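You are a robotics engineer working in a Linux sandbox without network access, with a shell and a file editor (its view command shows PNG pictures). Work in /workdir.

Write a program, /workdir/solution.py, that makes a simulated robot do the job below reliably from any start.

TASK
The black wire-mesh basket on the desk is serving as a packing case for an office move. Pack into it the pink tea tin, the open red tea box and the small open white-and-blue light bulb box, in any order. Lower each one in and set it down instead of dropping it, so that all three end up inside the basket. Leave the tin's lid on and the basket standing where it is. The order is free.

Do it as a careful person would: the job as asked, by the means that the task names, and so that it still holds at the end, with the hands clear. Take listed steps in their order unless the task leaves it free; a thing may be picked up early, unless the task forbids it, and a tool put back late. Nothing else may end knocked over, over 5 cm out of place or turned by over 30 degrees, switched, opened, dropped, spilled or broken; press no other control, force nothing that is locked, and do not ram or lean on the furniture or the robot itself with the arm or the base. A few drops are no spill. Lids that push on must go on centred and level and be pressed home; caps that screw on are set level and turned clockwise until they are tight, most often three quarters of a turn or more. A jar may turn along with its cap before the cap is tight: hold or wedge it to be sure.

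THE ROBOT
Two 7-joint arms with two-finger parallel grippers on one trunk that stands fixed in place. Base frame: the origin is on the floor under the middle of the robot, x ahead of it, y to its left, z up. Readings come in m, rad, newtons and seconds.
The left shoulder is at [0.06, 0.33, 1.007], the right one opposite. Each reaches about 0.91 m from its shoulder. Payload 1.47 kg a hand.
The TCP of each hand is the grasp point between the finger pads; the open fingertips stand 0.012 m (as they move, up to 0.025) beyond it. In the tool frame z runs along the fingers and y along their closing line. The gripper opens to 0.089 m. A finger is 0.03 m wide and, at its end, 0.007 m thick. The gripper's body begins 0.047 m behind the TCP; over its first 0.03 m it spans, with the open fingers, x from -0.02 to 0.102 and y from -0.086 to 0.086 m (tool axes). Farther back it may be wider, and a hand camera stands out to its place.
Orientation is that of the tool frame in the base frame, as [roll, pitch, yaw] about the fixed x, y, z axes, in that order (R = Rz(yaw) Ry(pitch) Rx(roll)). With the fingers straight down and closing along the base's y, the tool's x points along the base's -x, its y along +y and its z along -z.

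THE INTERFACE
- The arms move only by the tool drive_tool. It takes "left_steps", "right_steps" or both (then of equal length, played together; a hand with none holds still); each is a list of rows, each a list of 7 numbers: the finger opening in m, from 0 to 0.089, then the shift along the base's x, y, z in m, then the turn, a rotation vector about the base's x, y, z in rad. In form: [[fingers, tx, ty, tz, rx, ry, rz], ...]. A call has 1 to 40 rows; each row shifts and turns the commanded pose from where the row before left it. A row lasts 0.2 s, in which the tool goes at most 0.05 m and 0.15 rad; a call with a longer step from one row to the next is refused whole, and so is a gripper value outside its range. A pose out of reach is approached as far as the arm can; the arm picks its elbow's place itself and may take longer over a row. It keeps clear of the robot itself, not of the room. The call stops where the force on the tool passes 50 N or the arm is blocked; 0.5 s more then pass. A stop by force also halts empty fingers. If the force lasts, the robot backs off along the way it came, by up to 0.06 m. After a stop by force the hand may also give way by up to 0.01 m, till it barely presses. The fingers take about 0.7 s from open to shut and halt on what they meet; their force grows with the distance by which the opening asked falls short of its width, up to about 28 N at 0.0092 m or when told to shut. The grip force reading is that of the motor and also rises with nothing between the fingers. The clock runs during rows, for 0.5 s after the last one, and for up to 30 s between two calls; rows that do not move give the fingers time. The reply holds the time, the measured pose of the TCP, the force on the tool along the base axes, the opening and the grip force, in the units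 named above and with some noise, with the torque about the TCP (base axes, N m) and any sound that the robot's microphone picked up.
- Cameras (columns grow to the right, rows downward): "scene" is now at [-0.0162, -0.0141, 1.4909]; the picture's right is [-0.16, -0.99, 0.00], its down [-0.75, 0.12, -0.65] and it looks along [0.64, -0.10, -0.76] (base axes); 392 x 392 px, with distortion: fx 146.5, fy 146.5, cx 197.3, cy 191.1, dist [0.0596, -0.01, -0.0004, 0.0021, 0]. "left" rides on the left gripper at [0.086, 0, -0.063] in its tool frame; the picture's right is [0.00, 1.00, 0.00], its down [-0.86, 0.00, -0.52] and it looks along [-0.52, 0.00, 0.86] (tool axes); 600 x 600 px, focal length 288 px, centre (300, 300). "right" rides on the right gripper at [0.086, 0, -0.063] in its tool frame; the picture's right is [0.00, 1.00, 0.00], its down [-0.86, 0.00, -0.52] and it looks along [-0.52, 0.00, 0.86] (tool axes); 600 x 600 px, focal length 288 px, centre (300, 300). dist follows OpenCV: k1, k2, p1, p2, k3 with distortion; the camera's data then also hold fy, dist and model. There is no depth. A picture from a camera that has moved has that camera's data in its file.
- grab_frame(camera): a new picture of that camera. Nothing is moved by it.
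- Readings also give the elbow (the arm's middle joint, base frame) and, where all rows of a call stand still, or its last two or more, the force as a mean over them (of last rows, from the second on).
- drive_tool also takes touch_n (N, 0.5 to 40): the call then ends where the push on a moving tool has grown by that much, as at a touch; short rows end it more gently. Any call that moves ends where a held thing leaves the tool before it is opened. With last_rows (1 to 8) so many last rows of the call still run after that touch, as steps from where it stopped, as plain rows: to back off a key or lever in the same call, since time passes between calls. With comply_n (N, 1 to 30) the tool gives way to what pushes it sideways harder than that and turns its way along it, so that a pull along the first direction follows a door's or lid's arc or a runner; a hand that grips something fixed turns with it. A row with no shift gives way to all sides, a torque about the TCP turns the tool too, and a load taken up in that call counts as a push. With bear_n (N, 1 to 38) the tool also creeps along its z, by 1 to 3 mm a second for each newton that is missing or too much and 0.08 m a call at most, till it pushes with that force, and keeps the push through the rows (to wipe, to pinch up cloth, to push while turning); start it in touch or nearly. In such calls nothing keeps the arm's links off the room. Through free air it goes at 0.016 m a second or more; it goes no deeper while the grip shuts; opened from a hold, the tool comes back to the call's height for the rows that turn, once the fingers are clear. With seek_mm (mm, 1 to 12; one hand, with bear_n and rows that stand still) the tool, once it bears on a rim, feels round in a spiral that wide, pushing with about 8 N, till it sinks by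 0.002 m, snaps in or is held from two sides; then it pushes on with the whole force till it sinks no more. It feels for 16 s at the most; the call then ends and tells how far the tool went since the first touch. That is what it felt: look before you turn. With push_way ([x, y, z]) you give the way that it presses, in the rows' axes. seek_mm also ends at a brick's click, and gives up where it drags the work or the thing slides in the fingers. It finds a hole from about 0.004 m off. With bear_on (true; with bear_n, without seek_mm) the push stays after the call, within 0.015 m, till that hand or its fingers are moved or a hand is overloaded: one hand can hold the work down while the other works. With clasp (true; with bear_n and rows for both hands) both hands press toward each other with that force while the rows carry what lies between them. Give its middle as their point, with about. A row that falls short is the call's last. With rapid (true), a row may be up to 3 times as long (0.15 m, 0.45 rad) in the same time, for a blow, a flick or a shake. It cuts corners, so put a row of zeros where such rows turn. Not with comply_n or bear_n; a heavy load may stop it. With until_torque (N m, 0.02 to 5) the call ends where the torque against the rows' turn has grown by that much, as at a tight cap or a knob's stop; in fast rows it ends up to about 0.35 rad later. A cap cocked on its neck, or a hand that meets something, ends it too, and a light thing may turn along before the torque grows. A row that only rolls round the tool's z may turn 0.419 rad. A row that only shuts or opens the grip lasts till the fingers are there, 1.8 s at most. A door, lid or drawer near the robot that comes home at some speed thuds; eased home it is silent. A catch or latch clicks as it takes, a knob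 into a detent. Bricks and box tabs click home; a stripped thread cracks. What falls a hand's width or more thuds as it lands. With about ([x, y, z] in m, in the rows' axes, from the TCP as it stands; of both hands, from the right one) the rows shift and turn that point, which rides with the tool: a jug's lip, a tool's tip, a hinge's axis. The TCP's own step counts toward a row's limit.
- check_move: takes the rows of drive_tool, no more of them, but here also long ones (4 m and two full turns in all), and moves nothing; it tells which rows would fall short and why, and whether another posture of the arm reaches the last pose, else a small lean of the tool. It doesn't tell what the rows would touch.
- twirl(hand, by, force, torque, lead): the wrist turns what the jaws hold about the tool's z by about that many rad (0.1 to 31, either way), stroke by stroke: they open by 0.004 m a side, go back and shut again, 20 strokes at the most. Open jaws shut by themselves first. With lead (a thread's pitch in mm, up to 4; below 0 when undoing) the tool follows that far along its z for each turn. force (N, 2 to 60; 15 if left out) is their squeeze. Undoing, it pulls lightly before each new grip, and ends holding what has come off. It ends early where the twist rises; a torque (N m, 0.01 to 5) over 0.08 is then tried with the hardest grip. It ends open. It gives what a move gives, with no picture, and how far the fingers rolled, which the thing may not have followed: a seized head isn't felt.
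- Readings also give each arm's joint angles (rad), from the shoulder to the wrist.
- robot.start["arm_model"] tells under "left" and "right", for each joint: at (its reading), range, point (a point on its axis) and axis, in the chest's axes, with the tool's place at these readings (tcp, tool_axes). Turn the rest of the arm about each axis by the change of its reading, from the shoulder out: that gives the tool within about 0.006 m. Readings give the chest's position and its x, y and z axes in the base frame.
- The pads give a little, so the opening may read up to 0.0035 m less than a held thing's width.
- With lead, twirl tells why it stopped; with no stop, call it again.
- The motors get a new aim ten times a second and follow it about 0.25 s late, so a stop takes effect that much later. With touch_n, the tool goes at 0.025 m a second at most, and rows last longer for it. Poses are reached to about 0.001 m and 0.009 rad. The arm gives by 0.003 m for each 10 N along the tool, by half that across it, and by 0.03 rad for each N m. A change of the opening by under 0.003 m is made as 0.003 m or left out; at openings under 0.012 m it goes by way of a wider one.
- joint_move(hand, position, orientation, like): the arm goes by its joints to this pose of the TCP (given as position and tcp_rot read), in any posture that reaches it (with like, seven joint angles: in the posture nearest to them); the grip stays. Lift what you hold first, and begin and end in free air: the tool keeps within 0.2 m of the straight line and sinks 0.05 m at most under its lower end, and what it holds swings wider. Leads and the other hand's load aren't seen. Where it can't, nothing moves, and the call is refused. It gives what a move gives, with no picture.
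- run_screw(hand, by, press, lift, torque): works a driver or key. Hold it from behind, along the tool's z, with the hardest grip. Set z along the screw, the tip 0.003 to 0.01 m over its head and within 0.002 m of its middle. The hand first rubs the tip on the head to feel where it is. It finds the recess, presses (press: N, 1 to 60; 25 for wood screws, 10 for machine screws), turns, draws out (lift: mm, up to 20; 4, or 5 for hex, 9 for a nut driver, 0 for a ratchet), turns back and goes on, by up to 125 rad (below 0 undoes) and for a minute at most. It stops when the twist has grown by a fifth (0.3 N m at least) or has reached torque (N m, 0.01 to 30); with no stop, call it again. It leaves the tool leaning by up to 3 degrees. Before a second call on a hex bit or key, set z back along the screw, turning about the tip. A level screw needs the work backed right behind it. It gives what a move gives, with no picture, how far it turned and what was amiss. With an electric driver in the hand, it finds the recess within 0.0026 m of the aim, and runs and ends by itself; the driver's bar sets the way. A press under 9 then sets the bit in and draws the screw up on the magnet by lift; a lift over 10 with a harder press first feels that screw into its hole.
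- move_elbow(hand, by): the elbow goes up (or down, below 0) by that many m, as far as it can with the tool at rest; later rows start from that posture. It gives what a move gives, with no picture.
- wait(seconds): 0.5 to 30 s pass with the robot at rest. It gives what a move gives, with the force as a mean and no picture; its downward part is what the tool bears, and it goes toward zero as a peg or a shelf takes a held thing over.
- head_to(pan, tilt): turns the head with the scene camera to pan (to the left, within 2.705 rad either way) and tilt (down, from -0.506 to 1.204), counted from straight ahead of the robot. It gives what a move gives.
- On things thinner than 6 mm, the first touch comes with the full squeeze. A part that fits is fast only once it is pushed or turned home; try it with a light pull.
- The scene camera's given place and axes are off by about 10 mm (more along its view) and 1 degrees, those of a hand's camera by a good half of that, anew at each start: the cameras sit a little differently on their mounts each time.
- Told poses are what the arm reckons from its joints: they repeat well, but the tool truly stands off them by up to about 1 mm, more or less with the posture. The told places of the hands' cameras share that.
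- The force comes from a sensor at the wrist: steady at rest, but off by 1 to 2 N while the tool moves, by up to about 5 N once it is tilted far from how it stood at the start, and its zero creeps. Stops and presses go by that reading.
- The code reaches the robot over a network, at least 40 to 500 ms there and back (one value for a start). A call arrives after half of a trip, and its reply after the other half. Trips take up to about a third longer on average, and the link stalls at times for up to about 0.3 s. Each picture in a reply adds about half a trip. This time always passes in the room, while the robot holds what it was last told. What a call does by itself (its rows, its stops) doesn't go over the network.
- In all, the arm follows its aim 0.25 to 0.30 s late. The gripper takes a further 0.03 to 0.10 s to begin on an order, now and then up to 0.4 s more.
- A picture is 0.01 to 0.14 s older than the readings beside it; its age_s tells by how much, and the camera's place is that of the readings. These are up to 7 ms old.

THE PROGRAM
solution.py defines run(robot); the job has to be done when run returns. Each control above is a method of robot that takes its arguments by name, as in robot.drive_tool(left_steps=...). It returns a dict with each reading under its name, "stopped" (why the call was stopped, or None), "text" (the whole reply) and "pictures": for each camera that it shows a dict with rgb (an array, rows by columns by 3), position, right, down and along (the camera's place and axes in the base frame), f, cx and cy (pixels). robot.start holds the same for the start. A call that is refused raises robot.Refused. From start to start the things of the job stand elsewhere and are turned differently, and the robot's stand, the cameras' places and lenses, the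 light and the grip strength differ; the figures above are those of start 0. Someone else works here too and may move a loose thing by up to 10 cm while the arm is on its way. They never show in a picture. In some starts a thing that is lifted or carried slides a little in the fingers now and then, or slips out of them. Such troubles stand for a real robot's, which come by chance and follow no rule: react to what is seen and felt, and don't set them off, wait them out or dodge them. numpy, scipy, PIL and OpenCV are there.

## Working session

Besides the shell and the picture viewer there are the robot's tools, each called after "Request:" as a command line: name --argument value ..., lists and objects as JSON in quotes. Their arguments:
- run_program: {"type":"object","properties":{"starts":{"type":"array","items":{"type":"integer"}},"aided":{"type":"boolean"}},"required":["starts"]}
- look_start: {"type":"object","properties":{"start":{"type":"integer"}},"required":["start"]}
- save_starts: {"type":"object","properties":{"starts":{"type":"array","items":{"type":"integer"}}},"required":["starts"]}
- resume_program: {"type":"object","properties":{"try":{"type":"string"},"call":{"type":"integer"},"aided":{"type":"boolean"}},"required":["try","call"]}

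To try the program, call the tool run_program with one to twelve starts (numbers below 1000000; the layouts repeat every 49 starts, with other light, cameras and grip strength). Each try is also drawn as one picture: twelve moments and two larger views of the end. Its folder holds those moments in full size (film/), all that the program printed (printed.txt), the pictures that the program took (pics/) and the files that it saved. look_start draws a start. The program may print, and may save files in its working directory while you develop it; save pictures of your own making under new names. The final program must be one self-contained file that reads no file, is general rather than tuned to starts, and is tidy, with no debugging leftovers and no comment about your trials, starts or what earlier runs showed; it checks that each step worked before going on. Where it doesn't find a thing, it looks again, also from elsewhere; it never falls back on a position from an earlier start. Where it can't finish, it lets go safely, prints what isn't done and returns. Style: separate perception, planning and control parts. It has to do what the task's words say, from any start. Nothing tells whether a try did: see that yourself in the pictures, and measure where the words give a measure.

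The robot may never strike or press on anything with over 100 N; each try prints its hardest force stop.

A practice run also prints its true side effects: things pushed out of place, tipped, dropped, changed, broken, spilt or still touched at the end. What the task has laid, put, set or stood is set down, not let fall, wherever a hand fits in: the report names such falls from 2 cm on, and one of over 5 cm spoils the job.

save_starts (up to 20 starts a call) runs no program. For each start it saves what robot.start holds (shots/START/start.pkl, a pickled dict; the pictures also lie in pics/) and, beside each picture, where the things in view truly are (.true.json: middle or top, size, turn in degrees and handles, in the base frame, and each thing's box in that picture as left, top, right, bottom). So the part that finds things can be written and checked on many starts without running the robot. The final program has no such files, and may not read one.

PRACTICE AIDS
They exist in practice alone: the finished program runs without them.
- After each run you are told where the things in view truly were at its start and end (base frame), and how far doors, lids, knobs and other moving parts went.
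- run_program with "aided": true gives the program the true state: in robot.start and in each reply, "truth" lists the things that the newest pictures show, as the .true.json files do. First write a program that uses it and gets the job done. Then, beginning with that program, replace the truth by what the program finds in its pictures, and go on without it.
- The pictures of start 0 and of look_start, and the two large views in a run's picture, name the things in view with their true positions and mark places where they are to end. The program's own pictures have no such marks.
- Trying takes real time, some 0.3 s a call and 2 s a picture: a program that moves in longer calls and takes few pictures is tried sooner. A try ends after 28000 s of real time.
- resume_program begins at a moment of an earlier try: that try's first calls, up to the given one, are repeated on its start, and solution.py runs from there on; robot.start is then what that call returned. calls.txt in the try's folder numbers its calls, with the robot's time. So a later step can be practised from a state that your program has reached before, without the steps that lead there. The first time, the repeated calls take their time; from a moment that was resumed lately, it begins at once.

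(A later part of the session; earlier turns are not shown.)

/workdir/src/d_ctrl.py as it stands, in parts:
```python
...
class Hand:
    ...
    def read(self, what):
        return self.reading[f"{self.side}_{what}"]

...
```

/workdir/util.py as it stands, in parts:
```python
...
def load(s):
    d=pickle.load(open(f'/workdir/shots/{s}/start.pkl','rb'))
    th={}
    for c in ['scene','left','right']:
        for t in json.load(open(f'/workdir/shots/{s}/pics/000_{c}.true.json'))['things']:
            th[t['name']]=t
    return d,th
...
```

Request:
run_program --starts '[643,644,645,646,647,648,649,650,651,652,653,654]'

```text
start 643: the program ran to its end; ended at 322 s after 135 calls; force stops 0; side effects: none; picture: runs/042_start643/film.png
truly, at the start (base frame, m): tea tin middle [0.491, -0.24, 0.806], turned -41.0 degrees; waste paper basket middle [0.643, 0.191, 0.895], turned 86.0 degrees; tea box middle [0.61, -0.061, 0.789], turned 24.0 degrees; light bulb box middle [0.484, 0.41, 0.809], turned -25.0 degrees; lid middle [0.491, -0.24, 0.857], turned -41.0 degrees
truly, at the end (base frame, m): tea tin middle [0.64, 0.189, 0.912], turned 3.0 degrees; waste paper basket middle [0.643, 0.191, 0.895], turned 86.0 degrees; tea box middle [0.641, 0.189, 0.99], turned -3.0 degrees; light bulb box middle [0.644, 0.193, 0.813], turned 0.0 degrees
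truly, parts that move: camera card door turns from 0 (shut) to 110 (open) degrees: 0 at the start, 0 to 0 on the way, 0 at the end; shutter button slides from 0 (shut) to 2 (open) mm: -0 at the start, -0 to -0 on the way, -0 at the end; camera view key slides from 0 (shut) to 1 (open) mm: -0 at the start, -0 to -0 on the way, -0 at the end; camera thumb wheel turns from 0 (shut) to 360 (open) degrees: -0 at the start, -0 to -0 on the way, -0 at the end; touchpad slides from 0 (shut) to 1 (open) mm: -0 at the start, -0 to -0 on the way, -0 at the end; control key slides from 0 (shut) to 1 (open) mm: -0 at the start, -0 to -0 on the way, -0 at the end; function key slides from 0 (shut) to 1 (open) mm: -0 at the start, -0 to -0 on the way, -0 at the end; menu key slides from 0 (shut) to 1 (open) mm: -0 at the start, -0 to -0 on the way, -0 at the end
Looking again: the tea tin slipped out of the fingers.

start 644: the program ran to its end; ended at 269 s after 120 calls; force stops 0; side effects: none; picture: runs/042_start644/film.png
truly, at the start (base frame, m): tea tin middle [0.644, -0.253, 0.806], turned -37.0 degrees; waste paper basket middle [0.597, 0.169, 0.895], turned 179.0 degrees; tea box middle [0.484, -0.371, 0.789], turned 14.0 degrees; light bulb box middle [0.496, 0.542, 0.809], turned -21.0 degrees
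truly, at the end (base frame, m): tea tin middle [0.599, 0.169, 0.912], turned 6.0 degrees; waste paper basket middle [0.597, 0.169, 0.895], turned 179.0 degrees; tea box middle [0.598, 0.173, 0.987], turned -90.0 degrees; light bulb box middle [0.598, 0.172, 0.813], turned 0.0 degrees
truly, parts that move: camera view key slides from 0 (shut) to 1 (open) mm: -0 at the start, -0 to -0 on the way, -0 at the end; shutter button slides from 0 (shut) to 2 (open) mm: -0 at the start, -0 to -0 on the way, -0 at the end; camera card door turns from 0 (shut) to 110 (open) degrees: 0 at the start, 0 to 0 on the way, 0 at the end; camera thumb wheel turns from 0 (shut) to 360 (open) degrees: -0 at the start, -0 to -0 on the way, -0 at the end; camera erase key slides from 0 (shut) to 1 (open) mm: -0 at the start, -0 to -0 on the way, -0 at the end; top pedestal drawer slides from 0 (shut) to 455 (open) mm: 0 at the start, 0 to 0 on the way, 0 at the end; touchpad slides from 0 (shut) to 1 (open) mm: -0 at the start, -0 to -0 on the way, -0 at the end; control key slides from 0 (shut) to 1 (open) mm: -0 at the start, -0 to -0 on the way, -0 at the end

start 645: the program ran to its end; ended at 281 s after 117 calls; force stops 0; side effects: none; picture: runs/042_start645/film.png
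truly, at the start (base frame, m): tea tin middle [0.58, -0.305, 0.806], turned 49.0 degrees; waste paper basket middle [0.634, -0.075, 0.895], turned 82.0 degrees; tea box middle [0.533, -0.509, 0.789], turned 138.0 degrees; light bulb box middle [0.576, 0.253, 0.809], turned 5.0 degrees
truly, at the end (base frame, m): tea tin middle [0.638, -0.073, 0.909], turned -2.0 degrees; waste paper basket middle [0.634, -0.075, 0.895], turned 82.0 degrees; tea box middle [0.638, -0.075, 0.987], turned -92.0 degrees; light bulb box middle [0.636, -0.075, 0.813], turned 180.0 degrees
truly, parts that move: touchpad slides from 0 (shut) to 1 (open) mm: -0 at the start, -0 to -0 on the way, -0 at the end; menu key slides from 0 (shut) to 1 (open) mm: -0 at the start, -0 to -0 on the way, -0 at the end; right arrow key slides from 0 (shut) to 1 (open) mm: -0 at the start, -0 to -0 on the way, -0 at the end; down arrow key slides from 0 (shut) to 1 (open) mm: -0 at the start, -0 to -0 on the way, -0 at the end; left arrow key slides from 0 (shut) to 1 (open) mm: -0 at the start, -0 to -0 on the way, -0 at the end; second control key slides from 0 (shut) to 1 (open) mm: -0 at the start, -0 to -0 on the way, -0 at the end; end key slides from 0 (shut) to 1 (open) mm: -0 at the start, -0 to -0 on the way, -0 at the end; up arrow key slides from 0 (shut) to 1 (open) mm: -0 at the start, -0 to -0 on the way, -0 at the end

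start 646: the program ran to its end; ended at 257 s after 115 calls; force stops 0; side effects: none; picture: runs/042_start646/film.png
truly, at the start (base frame, m): tea tin middle [0.662, -0.269, 0.806], turned -103.0 degrees; waste paper basket middle [0.537, 0.032, 0.895], turned 89.0 degrees; tea box middle [0.488, -0.38, 0.789], turned 50.0 degrees; light bulb box middle [0.554, 0.413, 0.809], turned -27.0 degrees
truly, at the end (base frame, m): tea tin middle [0.539, 0.031, 0.912], turned 175.0 degrees; waste paper basket middle [0.537, 0.032, 0.895], turned 89.0 degrees; tea box middle [0.539, 0.032, 0.99], turned -2.0 degrees; light bulb box middle [0.537, 0.033, 0.813], turned 0.0 degrees
truly, parts that move: camera card door turns from 0 (shut) to 110 (open) degrees: 0 at the start, 0 to 0 on the way, 0 at the end; camera thumb wheel turns from 0 (shut) to 360 (open) degrees: -0 at the start, -0 to -0 on the way, -0 at the end; touchpad slides from 0 (shut) to 1 (open) mm: -0 at the start, -0 to -0 on the way, -0 at the end; left arrow key slides from 0 (shut) to 1 (open) mm: -0 at the start, -0 to -0 on the way, -0 at the end; down arrow key slides from 0 (shut) to 1 (open) mm: -0 at the start, -0 to -0 on the way, -0 at the end; second control key slides from 0 (shut) to 1 (open) mm: -0 at the start, -0 to -0 on the way, -0 at the end; second alt key slides from 0 (shut) to 1 (open) mm: -0 at the start, -0 to -0 on the way, -0 at the end; right arrow key slides from 0 (shut) to 1 (open) mm: -0 at the start, -0 to -0 on the way, -0 at the end
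Looking again: the tea box slipped out of the fingers.

start 647: the program ran to its end; ended at 273 s after 118 calls; force stops 0; side effects: none; picture: runs/042_start647/film.png
truly, at the start (base frame, m): tea tin middle [0.689, -0.203, 0.806], turned -45.0 degrees; waste paper basket middle [0.688, 0.162, 0.895], turned 1.0 degrees; tea box middle [0.517, -0.193, 0.789], turned 88.0 degrees; light bulb box middle [0.477, 0.234, 0.809], turned 77.0 degrees
truly, at the end (base frame, m): tea tin middle [0.684, 0.173, 0.912], turned -151.0 degrees; waste paper basket middle [0.688, 0.162, 0.895], turned 1.0 degrees; tea box middle [0.683, 0.176, 0.99], turned 120.0 degrees; light bulb box middle [0.683, 0.173, 0.813], turned 121.0 degrees
truly, parts that move: touchpad slides from 0 (shut) to 1 (open) mm: -0 at the start, -0 to -0 on the way, -0 at the end; control key slides from 0 (shut) to 1 (open) mm: -0 at the start, -0 to -0 on the way, -0 at the end; function key slides from 0 (shut) to 1 (open) mm: -0 at the start, -0 to -0 on the way, -0 at the end; menu key slides from 0 (shut) to 1 (open) mm: -0 at the start, -0 to -0 on the way, -0 at the end; alt key slides from 0 (shut) to 1 (open) mm: -0 at the start, -0 to -0 on the way, -0 at the end; shift key slides from 0 (shut) to 1 (open) mm: -0 at the start, -0 to -0 on the way, -0 at the end; letter z key slides from 0 (shut) to 1 (open) mm: -0 at the start, -0 to -0 on the way, -0 at the end; letter x key slides from 0 (shut) to 1 (open) mm: -0 at the start, -0 to -0 on the way, -0 at the end

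start 648: the program ran to its end; ended at 254 s after 110 calls; force stops 0; side effects: none; picture: runs/042_start648/film.png
truly, at the start (base frame, m): tea tin middle [0.629, -0.455, 0.806], turned -49.0 degrees; waste paper basket middle [0.598, -0.136, 0.895], turned 63.0 degrees; tea box middle [0.553, -0.584, 0.789], turned 18.0 degrees; light bulb box middle [0.502, 0.219, 0.809], turned -163.0 degrees
truly, at the end (base frame, m): tea tin middle [0.605, -0.133, 0.909], turned 95.0 degrees; waste paper basket middle [0.598, -0.136, 0.895], turned 63.0 degrees; tea box middle [0.604, -0.133, 0.987], turned 150.0 degrees; light bulb box middle [0.607, -0.133, 0.813], turned 60.0 degrees
truly, parts that move: touchpad slides from 0 (shut) to 1 (open) mm: -0 at the start, -0 to -0 on the way, -0 at the end; control key slides from 0 (shut) to 1 (open) mm: -0 at the start, -0 to -0 on the way, -0 at the end; function key slides from 0 (shut) to 1 (open) mm: -0 at the start, -0 to -0 on the way, -0 at the end; menu key slides from 0 (shut) to 1 (open) mm: -0 at the start, -0 to -0 on the way, -0 at the end; alt key slides from 0 (shut) to 1 (open) mm: -0 at the start, -0 to -0 on the way, -0 at the end; right arrow key slides from 0 (shut) to 1 (open) mm: -0 at the start, -0 to -0 on the way, -0 at the end; down arrow key slides from 0 (shut) to 1 (open) mm: -0 at the start, -0 to -0 on the way, -0 at the end; end key slides from 0 (shut) to 1 (open) mm: -0 at the start, -0 to -0 on the way, -0 at the end
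Looking again: the light bulb box is not where it was.

start 649: the program ran to its end; ended at 265 s after 99 calls; force stops 0; side effects: none; picture: runs/042_start649/film.png
truly, at the start (base frame, m): tea tin middle [0.682, -0.334, 0.806], turned -78.0 degrees; waste paper basket middle [0.561, -0.092, 0.895], turned 51.0 degrees; tea box middle [0.499, -0.433, 0.789], turned -55.0 degrees; light bulb box middle [0.624, 0.344, 0.809], turned 156.0 degrees
truly, at the end (base frame, m): tea tin middle [0.568, -0.086, 0.912], turned 121.0 degrees; waste paper basket middle [0.561, -0.092, 0.895], turned 51.0 degrees; tea box middle [0.569, -0.086, 0.99], turned -62.0 degrees; light bulb box middle [0.57, -0.088, 0.813], turned -62.0 degrees
truly, parts that move: camera card door turns from 0 (shut) to 110 (open) degrees: 0 at the start, 0 to 0 on the way, 0 at the end; shutter button slides from 0 (shut) to 2 (open) mm: -0 at the start, -0 to -0 on the way, -0 at the end; camera view key slides from 0 (shut) to 1 (open) mm: -0 at the start, -0 to -0 on the way, -0 at the end; camera thumb wheel turns from 0 (shut) to 360 (open) degrees: -0 at the start, -0 to -0 on the way, -0 at the end; touchpad slides from 0 (shut) to 1 (open) mm: -0 at the start, -0 to -0 on the way, -0 at the end; top pedestal drawer slides from 0 (shut) to 455 (open) mm: 0 at the start, 0 to 0 on the way, 0 at the end; main mouse button slides from 0 (shut) to 1 (open) mm: -0 at the start, -0 to -0 on the way, -0 at the end; second alt key slides from 0 (shut) to 1 (open) mm: -0 at the start, -0 to -0 on the way, -0 at the end

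start 650: the program ran to its end; ended at 289 s after 110 calls; force stops 0; side effects: none; picture: runs/042_start650/film.png
truly, at the start (base frame, m): tea tin middle [0.479, -0.37, 0.806], turned 57.0 degrees; waste paper basket middle [0.572, -0.05, 0.895], turned 136.0 degrees; tea box middle [0.529, -0.584, 0.789], turned -147.0 degrees; light bulb box middle [0.53, 0.231, 0.809], turned 98.0 degrees
truly, at the end (base frame, m): tea tin middle [0.579, -0.046, 0.912], turned -150.0 degrees; waste paper basket middle [0.572, -0.05, 0.895], turned 136.0 degrees; tea box middle [0.58, -0.048, 0.99], turned 120.0 degrees; light bulb box middle [0.579, -0.047, 0.813], turned -60.0 degrees
truly, parts that move: camera card door turns from 0 (shut) to 110 (open) degrees: 0 at the start, 0 to 0 on the way, 0 at the end; control key slides from 0 (shut) to 1 (open) mm: -0 at the start, -0 to -0 on the way, -0 at the end; shutter button slides from 0 (shut) to 2 (open) mm: -0 at the start, -0 to -0 on the way, -0 at the end; function key slides from 0 (shut) to 1 (open) mm: -0 at the start, -0 to -0 on the way, -0 at the end; touchpad slides from 0 (shut) to 1 (open) mm: -0 at the start, -0 to -0 on the way, -0 at the end; space bar slides from 0 (shut) to 1 (open) mm: -0 at the start, -0 to -0 on the way, -0 at the end; right arrow key slides from 0 (shut) to 1 (open) mm: -0 at the start, -0 to -0 on the way, -0 at the end; end key slides from 0 (shut) to 1 (open) mm: -0 at the start, -0 to -0 on the way, -0 at the end
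Looking again: the light bulb box is not where it was.

start 651: the program ran to its end; ended at 252 s after 111 calls; force stops 0; side effects: none; picture: runs/042_start651/film.png
truly, at the start (base frame, m): tea tin middle [0.501, -0.418, 0.806], turned 69.0 degrees; waste paper basket middle [0.534, -0.21, 0.895], turned -92.0 degrees; tea box middle [0.49, -0.559, 0.789], turned 24.0 degrees; light bulb box middle [0.491, 0.004, 0.809], turned 4.0 degrees
truly, at the end (base frame, m): tea tin middle [0.532, -0.211, 0.989], turned 170.0 degrees; waste paper basket middle [0.534, -0.21, 0.895], turned -92.0 degrees; tea box middle [0.534, -0.209, 0.914], turned -3.0 degrees; light bulb box middle [0.536, -0.211, 0.813], turned -91.0 degrees; lid middle [0.582, -0.213, 0.991], turned 170.0 degrees
truly, parts that move: touchpad slides from 0 (shut) to 1 (open) mm: -0 at the start, -0 to -0 on the way, -0 at the end; alt key slides from 0 (shut) to 1 (open) mm: -0 at the start, -0 to -0 on the way, -0 at the end; menu key slides from 0 (shut) to 1 (open) mm: -0 at the start, -0 to -0 on the way, -0 at the end; space bar slides from 0 (shut) to 1 (open) mm: -0 at the start, -0 to -0 on the way, -0 at the end; function key slides from 0 (shut) to 1 (open) mm: -0 at the start, -0 to -0 on the way, -0 at the end; control key slides from 0 (shut) to 1 (open) mm: -0 at the start, -0 to -0 on the way, -0 at the end; letter c key slides from 0 (shut) to 1 (open) mm: -0 at the start, -0 to -0 on the way, -0 at the end; letter x key slides from 0 (shut) to 1 (open) mm: -0 at the start, -0 to -0 on the way, -0 at the end
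Looking again: the light bulb box is not where it was.

start 652: the program ran to its end; ended at 291 s after 117 calls; force stops 0; side effects: none; picture: runs/042_start652/film.png
truly, at the start (base frame, m): tea tin middle [0.7, -0.458, 0.806], turned -159.0 degrees; waste paper basket middle [0.596, -0.137, 0.895], turned 23.0 degrees; tea box middle [0.526, -0.437, 0.789], turned 1.0 degrees; light bulb box middle [0.665, 0.216, 0.809], turned -152.0 degrees
truly, at the end (base frame, m): tea tin middle [0.597, -0.139, 0.912], turned 0.0 degrees; waste paper basket middle [0.596, -0.137, 0.895], turned 23.0 degrees; tea box middle [0.598, -0.137, 0.99], turned 90.0 degrees; light bulb box middle [0.597, -0.137, 0.813], turned 90.0 degrees
truly, parts that move: touchpad slides from 0 (shut) to 1 (open) mm: -0 at the start, -0 to -0 on the way, -0 at the end; space bar slides from 0 (shut) to 1 (open) mm: -0 at the start, -0 to -0 on the way, -0 at the end; main mouse button slides from 0 (shut) to 1 (open) mm: -0 at the start, -0 to -0 on the way, -0 at the end; right arrow key slides from 0 (shut) to 1 (open) mm: -0 at the start, -0 to -0 on the way, -0 at the end; down arrow key slides from 0 (shut) to 1 (open) mm: -0 at the start, -0 to -0 on the way, -0 at the end; scroll wheel turns from 0 (shut) to 360 (open) degrees: -0 at the start, -0 to -0 on the way, -0 at the end; menu mouse button slides from 0 (shut) to 1 (open) mm: -0 at the start, -0 to -0 on the way, -0 at the end; end key slides from 0 (shut) to 1 (open) mm: -0 at the start, -0 to -0 on the way, -0 at the end

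start 653: the program ran to its end; ended at 363 s after 159 calls; force stops 0; side effects: none; picture: runs/042_start653/film.png
truly, at the start (base frame, m): tea tin middle [0.632, -0.155, 0.806], turned 92.0 degrees; waste paper basket middle [0.558, 0.254, 0.895], turned -86.0 degrees; tea box middle [0.524, -0.26, 0.789], turned -104.0 degrees; light bulb box middle [0.58, 0.52, 0.809], turned 28.0 degrees
truly, at the end (base frame, m): tea tin middle [0.56, 0.254, 0.912], turned -115.0 degrees; waste paper basket middle [0.558, 0.254, 0.895], turned -86.0 degrees; tea box middle [0.562, 0.257, 0.99], turned 89.0 degrees; light bulb box middle [0.559, 0.255, 0.813], turned 90.0 degrees
truly, parts that move: camera view key slides from 0 (shut) to 1 (open) mm: -0 at the start, -0 to -0 on the way, -0 at the end; camera card door turns from 0 (shut) to 110 (open) degrees: 0 at the start, 0 to 0 on the way, 0 at the end; camera thumb wheel turns from 0 (shut) to 360 (open) degrees: -0 at the start, -0 to -0 on the way, -0 at the end; top pedestal drawer slides from 0 (shut) to 455 (open) mm: 0 at the start, 0 to 0 on the way, 0 at the end; touchpad slides from 0 (shut) to 1 (open) mm: -0 at the start, -0 to -0 on the way, -0 at the end; control key slides from 0 (shut) to 1 (open) mm: -0 at the start, -0 to -0 on the way, -0 at the end; function key slides from 0 (shut) to 1 (open) mm: -0 at the start, -0 to -0 on the way, -0 at the end; menu key slides from 0 (shut) to 1 (open) mm: -0 at the start, -0 to -0 on the way, -0 at the end
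Looking again: the tea box slipped out of the fingers.
Looking again: the tea box slipped out of the fingers.

start 654: the program ran to its end; ended at 262 s after 100 calls; force stops 0; side effects: none; picture: runs/042_start654/film.png
truly, at the start (base frame, m): tea tin middle [0.614, -0.326, 0.806], turned 7.0 degrees; waste paper basket middle [0.599, -0.092, 0.895], turned 100.0 degrees; tea box middle [0.652, -0.489, 0.789], turned -81.0 degrees; light bulb box middle [0.531, 0.235, 0.809], turned 74.0 degrees
truly, at the end (base frame, m): tea tin middle [0.61, -0.09, 0.909], turned 18.0 degrees; waste paper basket middle [0.599, -0.092, 0.895], turned 100.0 degrees; tea box middle [0.611, -0.089, 0.987], turned 119.0 degrees; light bulb box middle [0.609, -0.089, 0.813], turned -150.0 degrees
truly, parts that move: touchpad slides from 0 (shut) to 1 (open) mm: -0 at the start, -0 to -0 on the way, -0 at the end; main mouse button slides from 0 (shut) to 1 (open) mm: -0 at the start, -0 to -0 on the way, -0 at the end; scroll wheel turns from 0 (shut) to 360 (open) degrees: -0 at the start, -0 to -0 on the way, -0 at the end; menu mouse button slides from 0 (shut) to 1 (open) mm: -0 at the start, -0 to -0 on the way, -0 at the end; second alt key slides from 0 (shut) to 1 (open) mm: -0 at the start, -0 to -0 on the way, -0 at the end; space bar slides from 0 (shut) to 1 (open) mm: -0 at the start, -0 to -0 on the way, -0 at the end; comma key slides from 0 (shut) to 1 (open) mm: -0 at the start, -0 to -0 on the way, -0 at the end; letter m key slides from 0 (shut) to 1 (open) mm: -0 at the start, -0 to -0 on the way, -0 at the end
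```

Request:
run_program --starts '[655,656,657,658,659,660,661,662,663,664,665,666]'

```text
start 655: the program ran to its end; ended at 271 s after 129 calls; force stops 0; side effects: none; picture: runs/043_start655/film.png
truly, at the start (base frame, m): tea tin middle [0.675, -0.31, 0.806], turned -90.0 degrees; waste paper basket middle [0.546, -0.084, 0.895], turned 169.0 degrees; tea box middle [0.549, -0.35, 0.789], turned -176.0 degrees; light bulb box middle [0.449, 0.182, 0.809], turned 163.0 degrees
truly, at the end (base frame, m): tea tin middle [0.556, -0.081, 0.912], turned 128.0 degrees; waste paper basket middle [0.546, -0.084, 0.895], turned 169.0 degrees; tea box middle [0.559, -0.081, 0.99], turned -62.0 degrees; light bulb box middle [0.557, -0.079, 0.813], turned -61.0 degrees
truly, parts that move: touchpad slides from 0 (shut) to 1 (open) mm: -0 at the start, -0 to -0 on the way, -0 at the end; main mouse button slides from 0 (shut) to 1 (open) mm: -0 at the start, -0 to -0 on the way, -0 at the end; scroll wheel turns from 0 (shut) to 360 (open) degrees: -0 at the start, -0 to -0 on the way, -0 at the end; menu mouse button slides from 0 (shut) to 1 (open) mm: -0 at the start, -0 to -0 on the way, -0 at the end; space bar slides from 0 (shut) to 1 (open) mm: -0 at the start, -0 to -0 on the way, -0 at the end; monitor screen turns from 0 (shut) to 20 (open) degrees: -0.1 at the start, -0.1 to -0.1 on the way, -0.1 at the end; second shift key slides from 0 (shut) to 1 (open) mm: -0 at the start, -0 to -0 on the way, -0 at the end; enter key slides from 0 (shut) to 1 (open) mm: -0 at the start, -0 to -0 on the way, -0 at the end
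Looking again: the tea box is not where it was.
Looking again: the tea box slipped out of the fingers.

start 656: the program ran to its end; ended at 227 s after 99 calls; force stops 0; side effects: none; picture: runs/043_start656/film.png
truly, at the start (base frame, m): tea tin middle [0.649, -0.153, 0.806], turned -173.0 degrees; waste paper basket middle [0.565, 0.277, 0.895], turned -34.0 degrees; tea box middle [0.499, -0.218, 0.789], turned -119.0 degrees; light bulb box middle [0.469, 0.556, 0.809], turned 21.0 degrees
truly, at the end (base frame, m): tea tin middle [0.567, 0.279, 0.912], turned -151.0 degrees; waste paper basket middle [0.565, 0.277, 0.895], turned -34.0 degrees; tea box middle [0.569, 0.279, 0.99], turned -61.0 degrees; light bulb box middle [0.566, 0.28, 0.813], turned 119.0 degrees
truly, parts that move: camera card door turns from 0 (shut) to 110 (open) degrees: 0 at the start, 0 to 0 on the way, 0 at the end; camera thumb wheel turns from 0 (shut) to 360 (open) degrees: -0 at the start, -0 to -0 on the way, -0 at the end; top pedestal drawer slides from 0 (shut) to 455 (open) mm: 0 at the start, 0 to 0 on the way, 0 at the end; touchpad slides from 0 (shut) to 1 (open) mm: -0 at the start, -0 to -0 on the way, -0 at the end; control key slides from 0 (shut) to 1 (open) mm: -0 at the start, -0 to -0 on the way, -0 at the end; function key slides from 0 (shut) to 1 (open) mm: -0 at the start, -0 to -0 on the way, -0 at the end; menu key slides from 0 (shut) to 1 (open) mm: -0 at the start, -0 to -0 on the way, -0 at the end; alt key slides from 0 (shut) to 1 (open) mm: -0 at the start, -0 to -0 on the way, -0 at the end

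start 657: the program ran to its end; ended at 279 s after 127 calls; force stops 0; side effects: none; picture: runs/043_start657/film.png
truly, at the start (base frame, m): tea tin middle [0.567, -0.231, 0.806], turned -143.0 degrees; waste paper basket middle [0.632, 0.052, 0.895], turned -22.0 degrees; tea box middle [0.516, -0.358, 0.789], turned 171.0 degrees; light bulb box middle [0.606, 0.37, 0.809], turned -128.0 degrees
truly, at the end (base frame, m): tea tin middle [0.632, 0.055, 0.912], turned 179.0 degrees; waste paper basket middle [0.632, 0.052, 0.895], turned -22.0 degrees; tea box middle [0.633, 0.056, 0.988], turned -180.0 degrees; light bulb box middle [0.633, 0.057, 0.813], turned -91.0 degrees
truly, parts that move: camera card door turns from 0 (shut) to 110 (open) degrees: 0 at the start, 0 to 0 on the way, 0 at the end; shutter button slides from 0 (shut) to 2 (open) mm: -0 at the start, -0 to -0 on the way, -0 at the end; camera view key slides from 0 (shut) to 1 (open) mm: -0 at the start, -0 to -0 on the way, -0 at the end; camera thumb wheel turns from 0 (shut) to 360 (open) degrees: -0 at the start, -0 to -0 on the way, -0 at the end; touchpad slides from 0 (shut) to 1 (open) mm: -0 at the start, -0 to -0 on the way, -0 at the end; space bar slides from 0 (shut) to 1 (open) mm: -0 at the start, -0 to -0 on the way, -0 at the end; second alt key slides from 0 (shut) to 1 (open) mm: -0 at the start, -0 to -0 on the way, -0 at the end; alt key slides from 0 (shut) to 1 (open) mm: -0 at the start, -0 to -0 on the way, -0 at the end
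Looking again: the tea box is not where it was.
Looking again: the tea box slipped out of the fingers.

start 658: the program ran to its end; ended at 258 s after 117 calls; force stops 0; side effects: none; picture: runs/043_start658/film.png
truly, at the start (base frame, m): tea tin middle [0.671, -0.327, 0.806], turned 87.0 degrees; waste paper basket middle [0.635, -0.094, 0.895], turned 101.0 degrees; tea box middle [0.587, -0.454, 0.789], turned 166.0 degrees; light bulb box middle [0.564, 0.201, 0.809], turned 101.0 degrees
truly, at the end (base frame, m): tea tin middle [0.631, -0.094, 0.989], turned -152.0 degrees; waste paper basket middle [0.635, -0.094, 0.895], turned 101.0 degrees; tea box middle [0.63, -0.097, 0.914], turned -180.0 degrees; light bulb box middle [0.634, -0.097, 0.813], turned 91.0 degrees
truly, parts that move: touchpad slides from 0 (shut) to 1 (open) mm: -0 at the start, -0 to -0 on the way, -0 at the end; right arrow key slides from 0 (shut) to 1 (open) mm: -0 at the start, -0 to -0 on the way, -0 at the end; down arrow key slides from 0 (shut) to 1 (open) mm: -0 at the start, -0 to -0 on the way, -0 at the end; left arrow key slides from 0 (shut) to 1 (open) mm: -0 at the start, -0 to -0 on the way, -0 at the end; end key slides from 0 (shut) to 1 (open) mm: -0 at the start, -0 to -0 on the way, -0 at the end; up arrow key slides from 0 (shut) to 1 (open) mm: -0 at the start, -0 to -0 on the way, -0 at the end; second control key slides from 0 (shut) to 1 (open) mm: -0 at the start, -0 to -0 on the way, -0 at the end; home key slides from 0 (shut) to 1 (open) mm: -0 at the start, -0 to -0 on the way, -0 at the end

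start 659: the program ran to its end; ended at 224 s after 99 calls; force stops 0; side effects: none; picture: runs/043_start659/film.png
truly, at the start (base frame, m): tea tin middle [0.614, -0.124, 0.806], turned -108.0 degrees; waste paper basket middle [0.589, 0.12, 0.895], turned 108.0 degrees; tea box middle [0.453, -0.184, 0.789], turned 135.0 degrees; light bulb box middle [0.407, 0.353, 0.809], turned -62.0 degrees
truly, at the end (base frame, m): tea tin middle [0.589, 0.118, 0.912], turned 163.0 degrees; waste paper basket middle [0.589, 0.12, 0.895], turned 108.0 degrees; tea box middle [0.589, 0.118, 0.99], turned 180.0 degrees; light bulb box middle [0.59, 0.119, 0.813], turned 1.0 degrees
truly, parts that move: camera card door turns from 0 (shut) to 110 (open) degrees: 0 at the start, 0 to 0 on the way, 0 at the end; shutter button slides from 0 (shut) to 2 (open) mm: -0 at the start, -0 to -0 on the way, -0 at the end; camera view key slides from 0 (shut) to 1 (open) mm: -0 at the start, -0 to -0 on the way, -0 at the end; camera thumb wheel turns from 0 (shut) to 360 (open) degrees: -0 at the start, -0 to -0 on the way, -0 at the end; touchpad slides from 0 (shut) to 1 (open) mm: -0 at the start, -0 to -0 on the way, -0 at the end; control key slides from 0 (shut) to 1 (open) mm: -0 at the start, -0 to -0 on the way, -0 at the end; function key slides from 0 (shut) to 1 (open) mm: -0 at the start, -0 to -0 on the way, -0 at the end; menu key slides from 0 (shut) to 1 (open) mm: -0 at the start, -0 to -0 on the way, -0 at the end

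start 660: the program ran to its end; ended at 464 s after 197 calls; force stops 0; side effects: none; picture: runs/043_start660/film.png
truly, at the start (base frame, m): tea tin middle [0.691, -0.125, 0.806], turned -104.0 degrees; waste paper basket middle [0.625, 0.173, 0.895], turned -90.0 degrees; tea box middle [0.673, -0.312, 0.789], turned 156.0 degrees; light bulb box middle [0.555, 0.363, 0.809], turned -72.0 degrees
truly, at the end (base frame, m): tea tin middle [0.626, 0.177, 0.909], turned -3.0 degrees; waste paper basket middle [0.625, 0.173, 0.895], turned -90.0 degrees; tea box middle [0.628, 0.182, 0.987], turned 87.0 degrees; light bulb box middle [0.628, 0.174, 0.813], turned 0.0 degrees
truly, parts that move: camera card door turns from 0 (shut) to 110 (open) degrees: 0 at the start, 0 to 0 on the way, 0 at the end; camera thumb wheel turns from 0 (shut) to 360 (open) degrees: -0 at the start, -0 to -0 on the way, -0 at the end; camera erase key slides from 0 (shut) to 1 (open) mm: -0 at the start, -0 to -0 on the way, -0 at the end; shutter button slides from 0 (shut) to 2 (open) mm: -0 at the start, -0 to -0 on the way, -0 at the end; camera view key slides from 0 (shut) to 1 (open) mm: -0 at the start, -0 to -0 on the way, -0 at the end; touchpad slides from 0 (shut) to 1 (open) mm: -0 at the start, -0 to -0 on the way, -0 at the end; control key slides from 0 (shut) to 1 (open) mm: -0 at the start, -0 to -0 on the way, -0 at the end; function key slides from 0 (shut) to 1 (open) mm: -0 at the start, -0 to -0 on the way, -0 at the end
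Looking again: the light bulb box is not where it was.
Looking again: the tea tin slipped out of the fingers.
Looking again: the tea box slipped out of the fingers.
Looking again: the tea box slipped out of the fingers.
Looking again: the tea box slipped out of the fingers.
Looking again: the tea box slipped out of the fingers.

start 661: the program ran to its end; ended at 251 s after 110 calls; force stops 0; side effects: none; picture: runs/043_start661/film.png
truly, at the start (base frame, m): tea tin middle [0.571, -0.47, 0.806], turned -4.0 degrees; waste paper basket middle [0.552, 0.002, 0.895], turned -82.0 degrees; tea box middle [0.608, -0.309, 0.789], turned 67.0 degrees; light bulb box middle [0.519, 0.414, 0.809], turned 115.0 degrees
truly, at the end (base frame, m): tea tin middle [0.554, -0.008, 0.909], turned -179.0 degrees; waste paper basket middle [0.552, 0.002, 0.895], turned -82.0 degrees; tea box middle [0.554, -0.008, 0.987], turned 92.0 degrees; light bulb box middle [0.553, 0.0, 0.813], turned -178.0 degrees
truly, parts that move: camera card door turns from 0 (shut) to 110 (open) degrees: 0 at the start, 0 to 0 on the way, 0 at the end; camera view key slides from 0 (shut) to 1 (open) mm: -0 at the start, -0 to -0 on the way, -0 at the end; camera thumb wheel turns from 0 (shut) to 360 (open) degrees: -0 at the start, -0 to -0 on the way, -0 at the end; touchpad slides from 0 (shut) to 1 (open) mm: -0 at the start, -0 to -0 on the way, -0 at the end; left arrow key slides from 0 (shut) to 1 (open) mm: -0 at the start, -0 to -0 on the way, -0 at the end; down arrow key slides from 0 (shut) to 1 (open) mm: -0 at the start, -0 to -0 on the way, -0 at the end; right arrow key slides from 0 (shut) to 1 (open) mm: -0 at the start, -0 to -0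 on the way, -0 at the end; second control key slides from 0 (shut) to 1 (open) mm: -0 at the start, -0 to -0 on the way, -0 at the end
Looking again: the tea box is not where it was.

start 662: the program ran to its end; ended at 231 s after 98 calls; force stops 0; side effects: none; picture: runs/043_start662/film.png
truly, at the start (base frame, m): tea tin middle [0.635, -0.215, 0.806], turned 49.0 degrees; waste paper basket middle [0.576, 0.096, 0.895], turned -117.0 degrees; tea box middle [0.511, -0.404, 0.789], turned 71.0 degrees; light bulb box middle [0.592, 0.4, 0.809], turned 111.0 degrees
truly, at the end (base frame, m): tea tin middle [0.578, 0.096, 0.909], turned 180.0 degrees; waste paper basket middle [0.576, 0.096, 0.895], turned -117.0 degrees; tea box middle [0.578, 0.097, 0.987], turned 91.0 degrees; light bulb box middle [0.577, 0.095, 0.813], turned 180.0 degrees
truly, parts that move: shutter button slides from 0 (shut) to 2 (open) mm: -0 at the start, -0 to -0 on the way, -0 at the end; camera card door turns from 0 (shut) to 110 (open) degrees: 0 at the start, 0 to 0 on the way, 0 at the end; camera view key slides from 0 (shut) to 1 (open) mm: -0 at the start, -0 to -0 on the way, -0 at the end; camera thumb wheel turns from 0 (shut) to 360 (open) degrees: -0 at the start, -0 to -0 on the way, -0 at the end; touchpad slides from 0 (shut) to 1 (open) mm: -0 at the start, -0 to -0 on the way, -0 at the end; alt key slides from 0 (shut) to 1 (open) mm: -0 at the start, -0 to -0 on the way, -0 at the end; space bar slides from 0 (shut) to 1 (open) mm: -0 at the start, -0 to -0 on the way, -0 at the end; menu key slides from 0 (shut) to 1 (open) mm: -0 at the start, -0 to -0 on the way, -0 at the end

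start 663: the program ran to its end; ended at 234 s after 98 calls; force stops 0; side effects: none; picture: runs/043_start663/film.png
truly, at the start (base frame, m): tea tin middle [0.643, -0.524, 0.806], turned -50.0 degrees; waste paper basket middle [0.633, -0.16, 0.895], turned 3.0 degrees; tea box middle [0.501, -0.488, 0.789], turned 59.0 degrees; light bulb box middle [0.514, 0.026, 0.809], turned -77.0 degrees
truly, at the end (base frame, m): tea tin middle [0.632, -0.158, 0.909], turned 180.0 degrees; waste paper basket middle [0.633, -0.16, 0.895], turned 3.0 degrees; tea box middle [0.633, -0.157, 0.985], turned 0.0 degrees; light bulb box middle [0.632, -0.162, 0.813], turned -180.0 degrees
truly, parts that move: touchpad slides from 0 (shut) to 1 (open) mm: -0 at the start, -0 to -0 on the way, -0 at the end; space bar slides from 0 (shut) to 1 (open) mm: -0 at the start, -0 to -0 on the way, -0 at the end; main mouse button slides from 0 (shut) to 1 (open) mm: -0 at the start, -0 to -0 on the way, -0 at the end; right arrow key slides from 0 (shut) to 1 (open) mm: -0 at the start, -0 to -0 on the way, -0 at the end; scroll wheel turns from 0 (shut) to 360 (open) degrees: -0 at the start, -0 to -0 on the way, -0 at the end; menu mouse button slides from 0 (shut) to 1 (open) mm: -0 at the start, -0 to -0 on the way, -0 at the end; end key slides from 0 (shut) to 1 (open) mm: -0 at the start, -0 to -0 on the way, -0 at the end; left arrow key slides from 0 (shut) to 1 (open) mm: -0 at the start, -0 to -0 on the way, -0 at the end

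start 664: the program ran to its end; ended at 392 s after 171 calls; force stops 0; side effects: none; picture: runs/043_start664/film.png
truly, at the start (base frame, m): tea tin middle [0.621, -0.329, 0.806], turned -70.0 degrees; waste paper basket middle [0.665, 0.108, 0.895], turned 88.0 degrees; tea box middle [0.606, -0.19, 0.789], turned -73.0 degrees; light bulb box middle [0.463, 0.284, 0.809], turned -25.0 degrees
truly, at the end (base frame, m): tea tin middle [0.663, 0.109, 0.912], turned -25.0 degrees; waste paper basket middle [0.665, 0.108, 0.895], turned 88.0 degrees; tea box middle [0.659, 0.11, 0.99], turned 179.0 degrees; light bulb box middle [0.666, 0.109, 0.813], turned -180.0 degrees
truly, parts that move: touchpad slides from 0 (shut) to 1 (open) mm: -0 at the start, -0 to -0 on the way, -0 at the end; alt key slides from 0 (shut) to 1 (open) mm: -0 at the start, -0 to -0 on the way, -0 at the end; menu key slides from 0 (shut) to 1 (open) mm: -0 at the start, -0 to -0 on the way, -0 at the end; function key slides from 0 (shut) to 1 (open) mm: -0 at the start, -0 to -0 on the way, -0 at the end; control key slides from 0 (shut) to 1 (open) mm: -0 at the start, -0 to -0 on the way, -0 at the end; letter c key slides from 0 (shut) to 1 (open) mm: -0 at the start, -0 to -0 on the way, -0 at the end; letter x key slides from 0 (shut) to 1 (open) mm: -0 at the start, -0 to -0 on the way, -0 at the end; letter v key slides from 0 (shut) to 1 (open) mm: -0 at the start, -0 to -0 on the way, -0 at the end
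Looking again: the tea tin slipped out of the fingers.
Looking again: the tea tin slipped out of the fingers.
Looking again: the tea box slipped out of the fingers.

start 665: the program ran to its end; ended at 213 s after 98 calls; force stops 0; side effects: none; picture: runs/043_start665/film.png
truly, at the start (base frame, m): tea tin middle [0.635, -0.424, 0.806], turned 153.0 degrees; waste paper basket middle [0.567, 0.018, 0.895], turned 93.0 degrees; tea box middle [0.467, -0.359, 0.789], turned 56.0 degrees; light bulb box middle [0.456, 0.3, 0.809], turned 116.0 degrees
truly, at the end (base frame, m): tea tin middle [0.569, 0.023, 0.909], turned -178.0 degrees; waste paper basket middle [0.567, 0.018, 0.895], turned 93.0 degrees; tea box middle [0.571, 0.022, 0.987], turned 92.0 degrees; light bulb box middle [0.569, 0.018, 0.813], turned -179.0 degrees
truly, parts that move: touchpad slides from 0 (shut) to 1 (open) mm: -0 at the start, -0 to -0 on the way, -0 at the end; left arrow key slides from 0 (shut) to 1 (open) mm: -0 at the start, -0 to -0 on the way, -0 at the end; down arrow key slides from 0 (shut) to 1 (open) mm: -0 at the start, -0 to -0 on the way, -0 at the end; right arrow key slides from 0 (shut) to 1 (open) mm: -0 at the start, -0 to -0 on the way, -0 at the end; second control key slides from 0 (shut) to 1 (open) mm: -0 at the start, -0 to -0 on the way, -0 at the end; second alt key slides from 0 (shut) to 1 (open) mm: -0 at the start, -0 to -0 on the way, -0 at the end; home key slides from 0 (shut) to 1 (open) mm: -0 at the start, -0 to -0 on the way, -0 at the end; up arrow key slides from 0 (shut) to 1 (open) mm: -0 at the start, -0 to -0 on the way, -0 at the end

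start 666: the program ran to its end; ended at 272 s after 127 calls; force stops 0; side effects: none; picture: runs/043_start666/film.png
truly, at the start (base frame, m): tea tin middle [0.568, -0.528, 0.806], turned -131.0 degrees; waste paper basket middle [0.617, -0.09, 0.895], turned -84.0 degrees; tea box middle [0.475, -0.364, 0.789], turned -169.0 degrees; light bulb box middle [0.517, 0.245, 0.809], turned 149.0 degrees
truly, at the end (base frame, m): tea tin middle [0.614, -0.097, 0.909], turned -51.0 degrees; waste paper basket middle [0.617, -0.09, 0.895], turned -84.0 degrees; tea box middle [0.614, -0.097, 0.987], turned -120.0 degrees; light bulb box middle [0.619, -0.091, 0.813], turned -30.0 degrees
truly, parts that move: touchpad slides from 0 (shut) to 1 (open) mm: -0 at the start, -0 to -0 on the way, -0 at the end; camera card door turns from 0 (shut) to 110 (open) degrees: 0 at the start, 0 to 0 on the way, 0 at the end; main mouse button slides from 0 (shut) to 1 (open) mm: -0 at the start, -0 to -0 on the way, -0 at the end; scroll wheel turns from 0 (shut) to 360 (open) degrees: -0 at the start, -0 to -0 on the way, -0 at the end; menu mouse button slides from 0 (shut) to 1 (open) mm: -0 at the start, -0 to -0 on the way, -0 at the end; right arrow key slides from 0 (shut) to 1 (open) mm: -0 at the start, -0 to -0 on the way, -0 at the end; down arrow key slides from 0 (shut) to 1 (open) mm: -0 at the start, -0 to -0 on the way, -0 at the end; left arrow key slides from 0 (shut) to 1 (open) mm: -0 at the start, -0 to -0 on the way, -0 at the end
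Looking again: the light bulb box is not where it was.
Looking again: the tea tin slipped out of the fingers.
```

```bash
cd /workdir && for f in runs/04[123]*/dev.txt; do echo -n "$(echo $f | cut -c15-17):$(grep recentred $f | sed -E 's/.*cost[0-9.]+,(-?[0-9.]+)\].*cost(.*)/\1/' | tr '\n' ',') "; done; echo; grep -E "recentred|bed_down" runs/043_start66[16]/dev.txt | cut -c1-230; python3 - <<'E'
import pickle,re,glob
for s in (661,666):
    d=f'/workdir/runs/043_start{s}/'
    i=int(re.search(r'#(\d+) recentred',open(d+'dev.txt').read())[1])
    L=pickle.load(open(d+'log.pkl','rb'))
    k=sum(1 for n,_,_ in L[:i+1] if n=='grab_frame');print(s,i,k,L[i][1],sorted(glob.glob(d+'pics/*.png'))[:4],len(glob.glob(d+'pics/*.png')),sum(1 for n,_,_ in L if n=='grab_frame'))
E
```

```text
622:0.0, 623:0.0, 624:0.0, 625:0.0, 626:0.0, 627:0.0, 637:-0.002, 638:-0.002, 639:0.0, 640:0.0, 641:0.0, 642:0.004, 643:0.0, 644:-0.002, 645:-0.002, 646:0.0, 647:0.002, 648:0.002, 649:0.0, 650:0.0, 651:-0.002, 652:-0.002, 653:0.0, 654:0.002, 655:0.002, 656:0.002, 657:-0.002, 658:-0.002, 659:-0.002, 660:-0.004, 661:-0.002, 662:0.0, 663:0.0, 664:0.002, 665:0.0, 666:-0.002, 
runs/043_start661/dev.txt: 155.9 #65 recentred [right[ 0.552 -0.     0.923  1.59   0.   ] d0.0320 a0.000 cost0.3,-0.002] -> right[0.552 0.002 0.923 1.59  0.   ] d0.0320 a0.002 cost0.0 
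runs/043_start661/dev.txt: 172.7 #70 bed_down [] -> None right@[0.554 0.001 0.924] gap0.0737
runs/043_start661/dev.txt: 239.7 #103 bed_down [] -> None right@[ 0.554 -0.008  1.   ] gap0.0653
runs/043_start666/dev.txt: 202.7 #94 recentred [right[ 0.618 -0.093  0.923  1.06   0.   ] d0.0320 a0.000 cost0.4,-0.002] -> right[ 0.619 -0.091  0.923  1.06   0.   ] d0.0320 a0.002 cost0.0 
runs/043_start666/dev.txt: 220.1 #99 bed_down [] -> None right@[ 0.617 -0.092  0.925] gap0.0736
runs/043_start666/dev.txt: 261.7 #120 bed_down [] -> None right@[ 0.617 -0.094  0.994] gap0.0651
661 65 23 {'camera': 'right'} ['/workdir/runs/043_start661/pics/000_left.png', '/workdir/runs/043_start661/pics/000_right.png', '/workdir/runs/043_start661/pics/000_scene.png', '/workdir/runs/043_start661/pics/004_right.png'] 39 36
666 94 34 {'camera': 'right'} ['/workdir/runs/043_start666/pics/000_left.png', '/workdir/runs/043_start666/pics/000_right.png', '/workdir/runs/043_start666/pics/000_scene.png', '/workdir/runs/043_start666/pics/004_right.png'] 45 42
```

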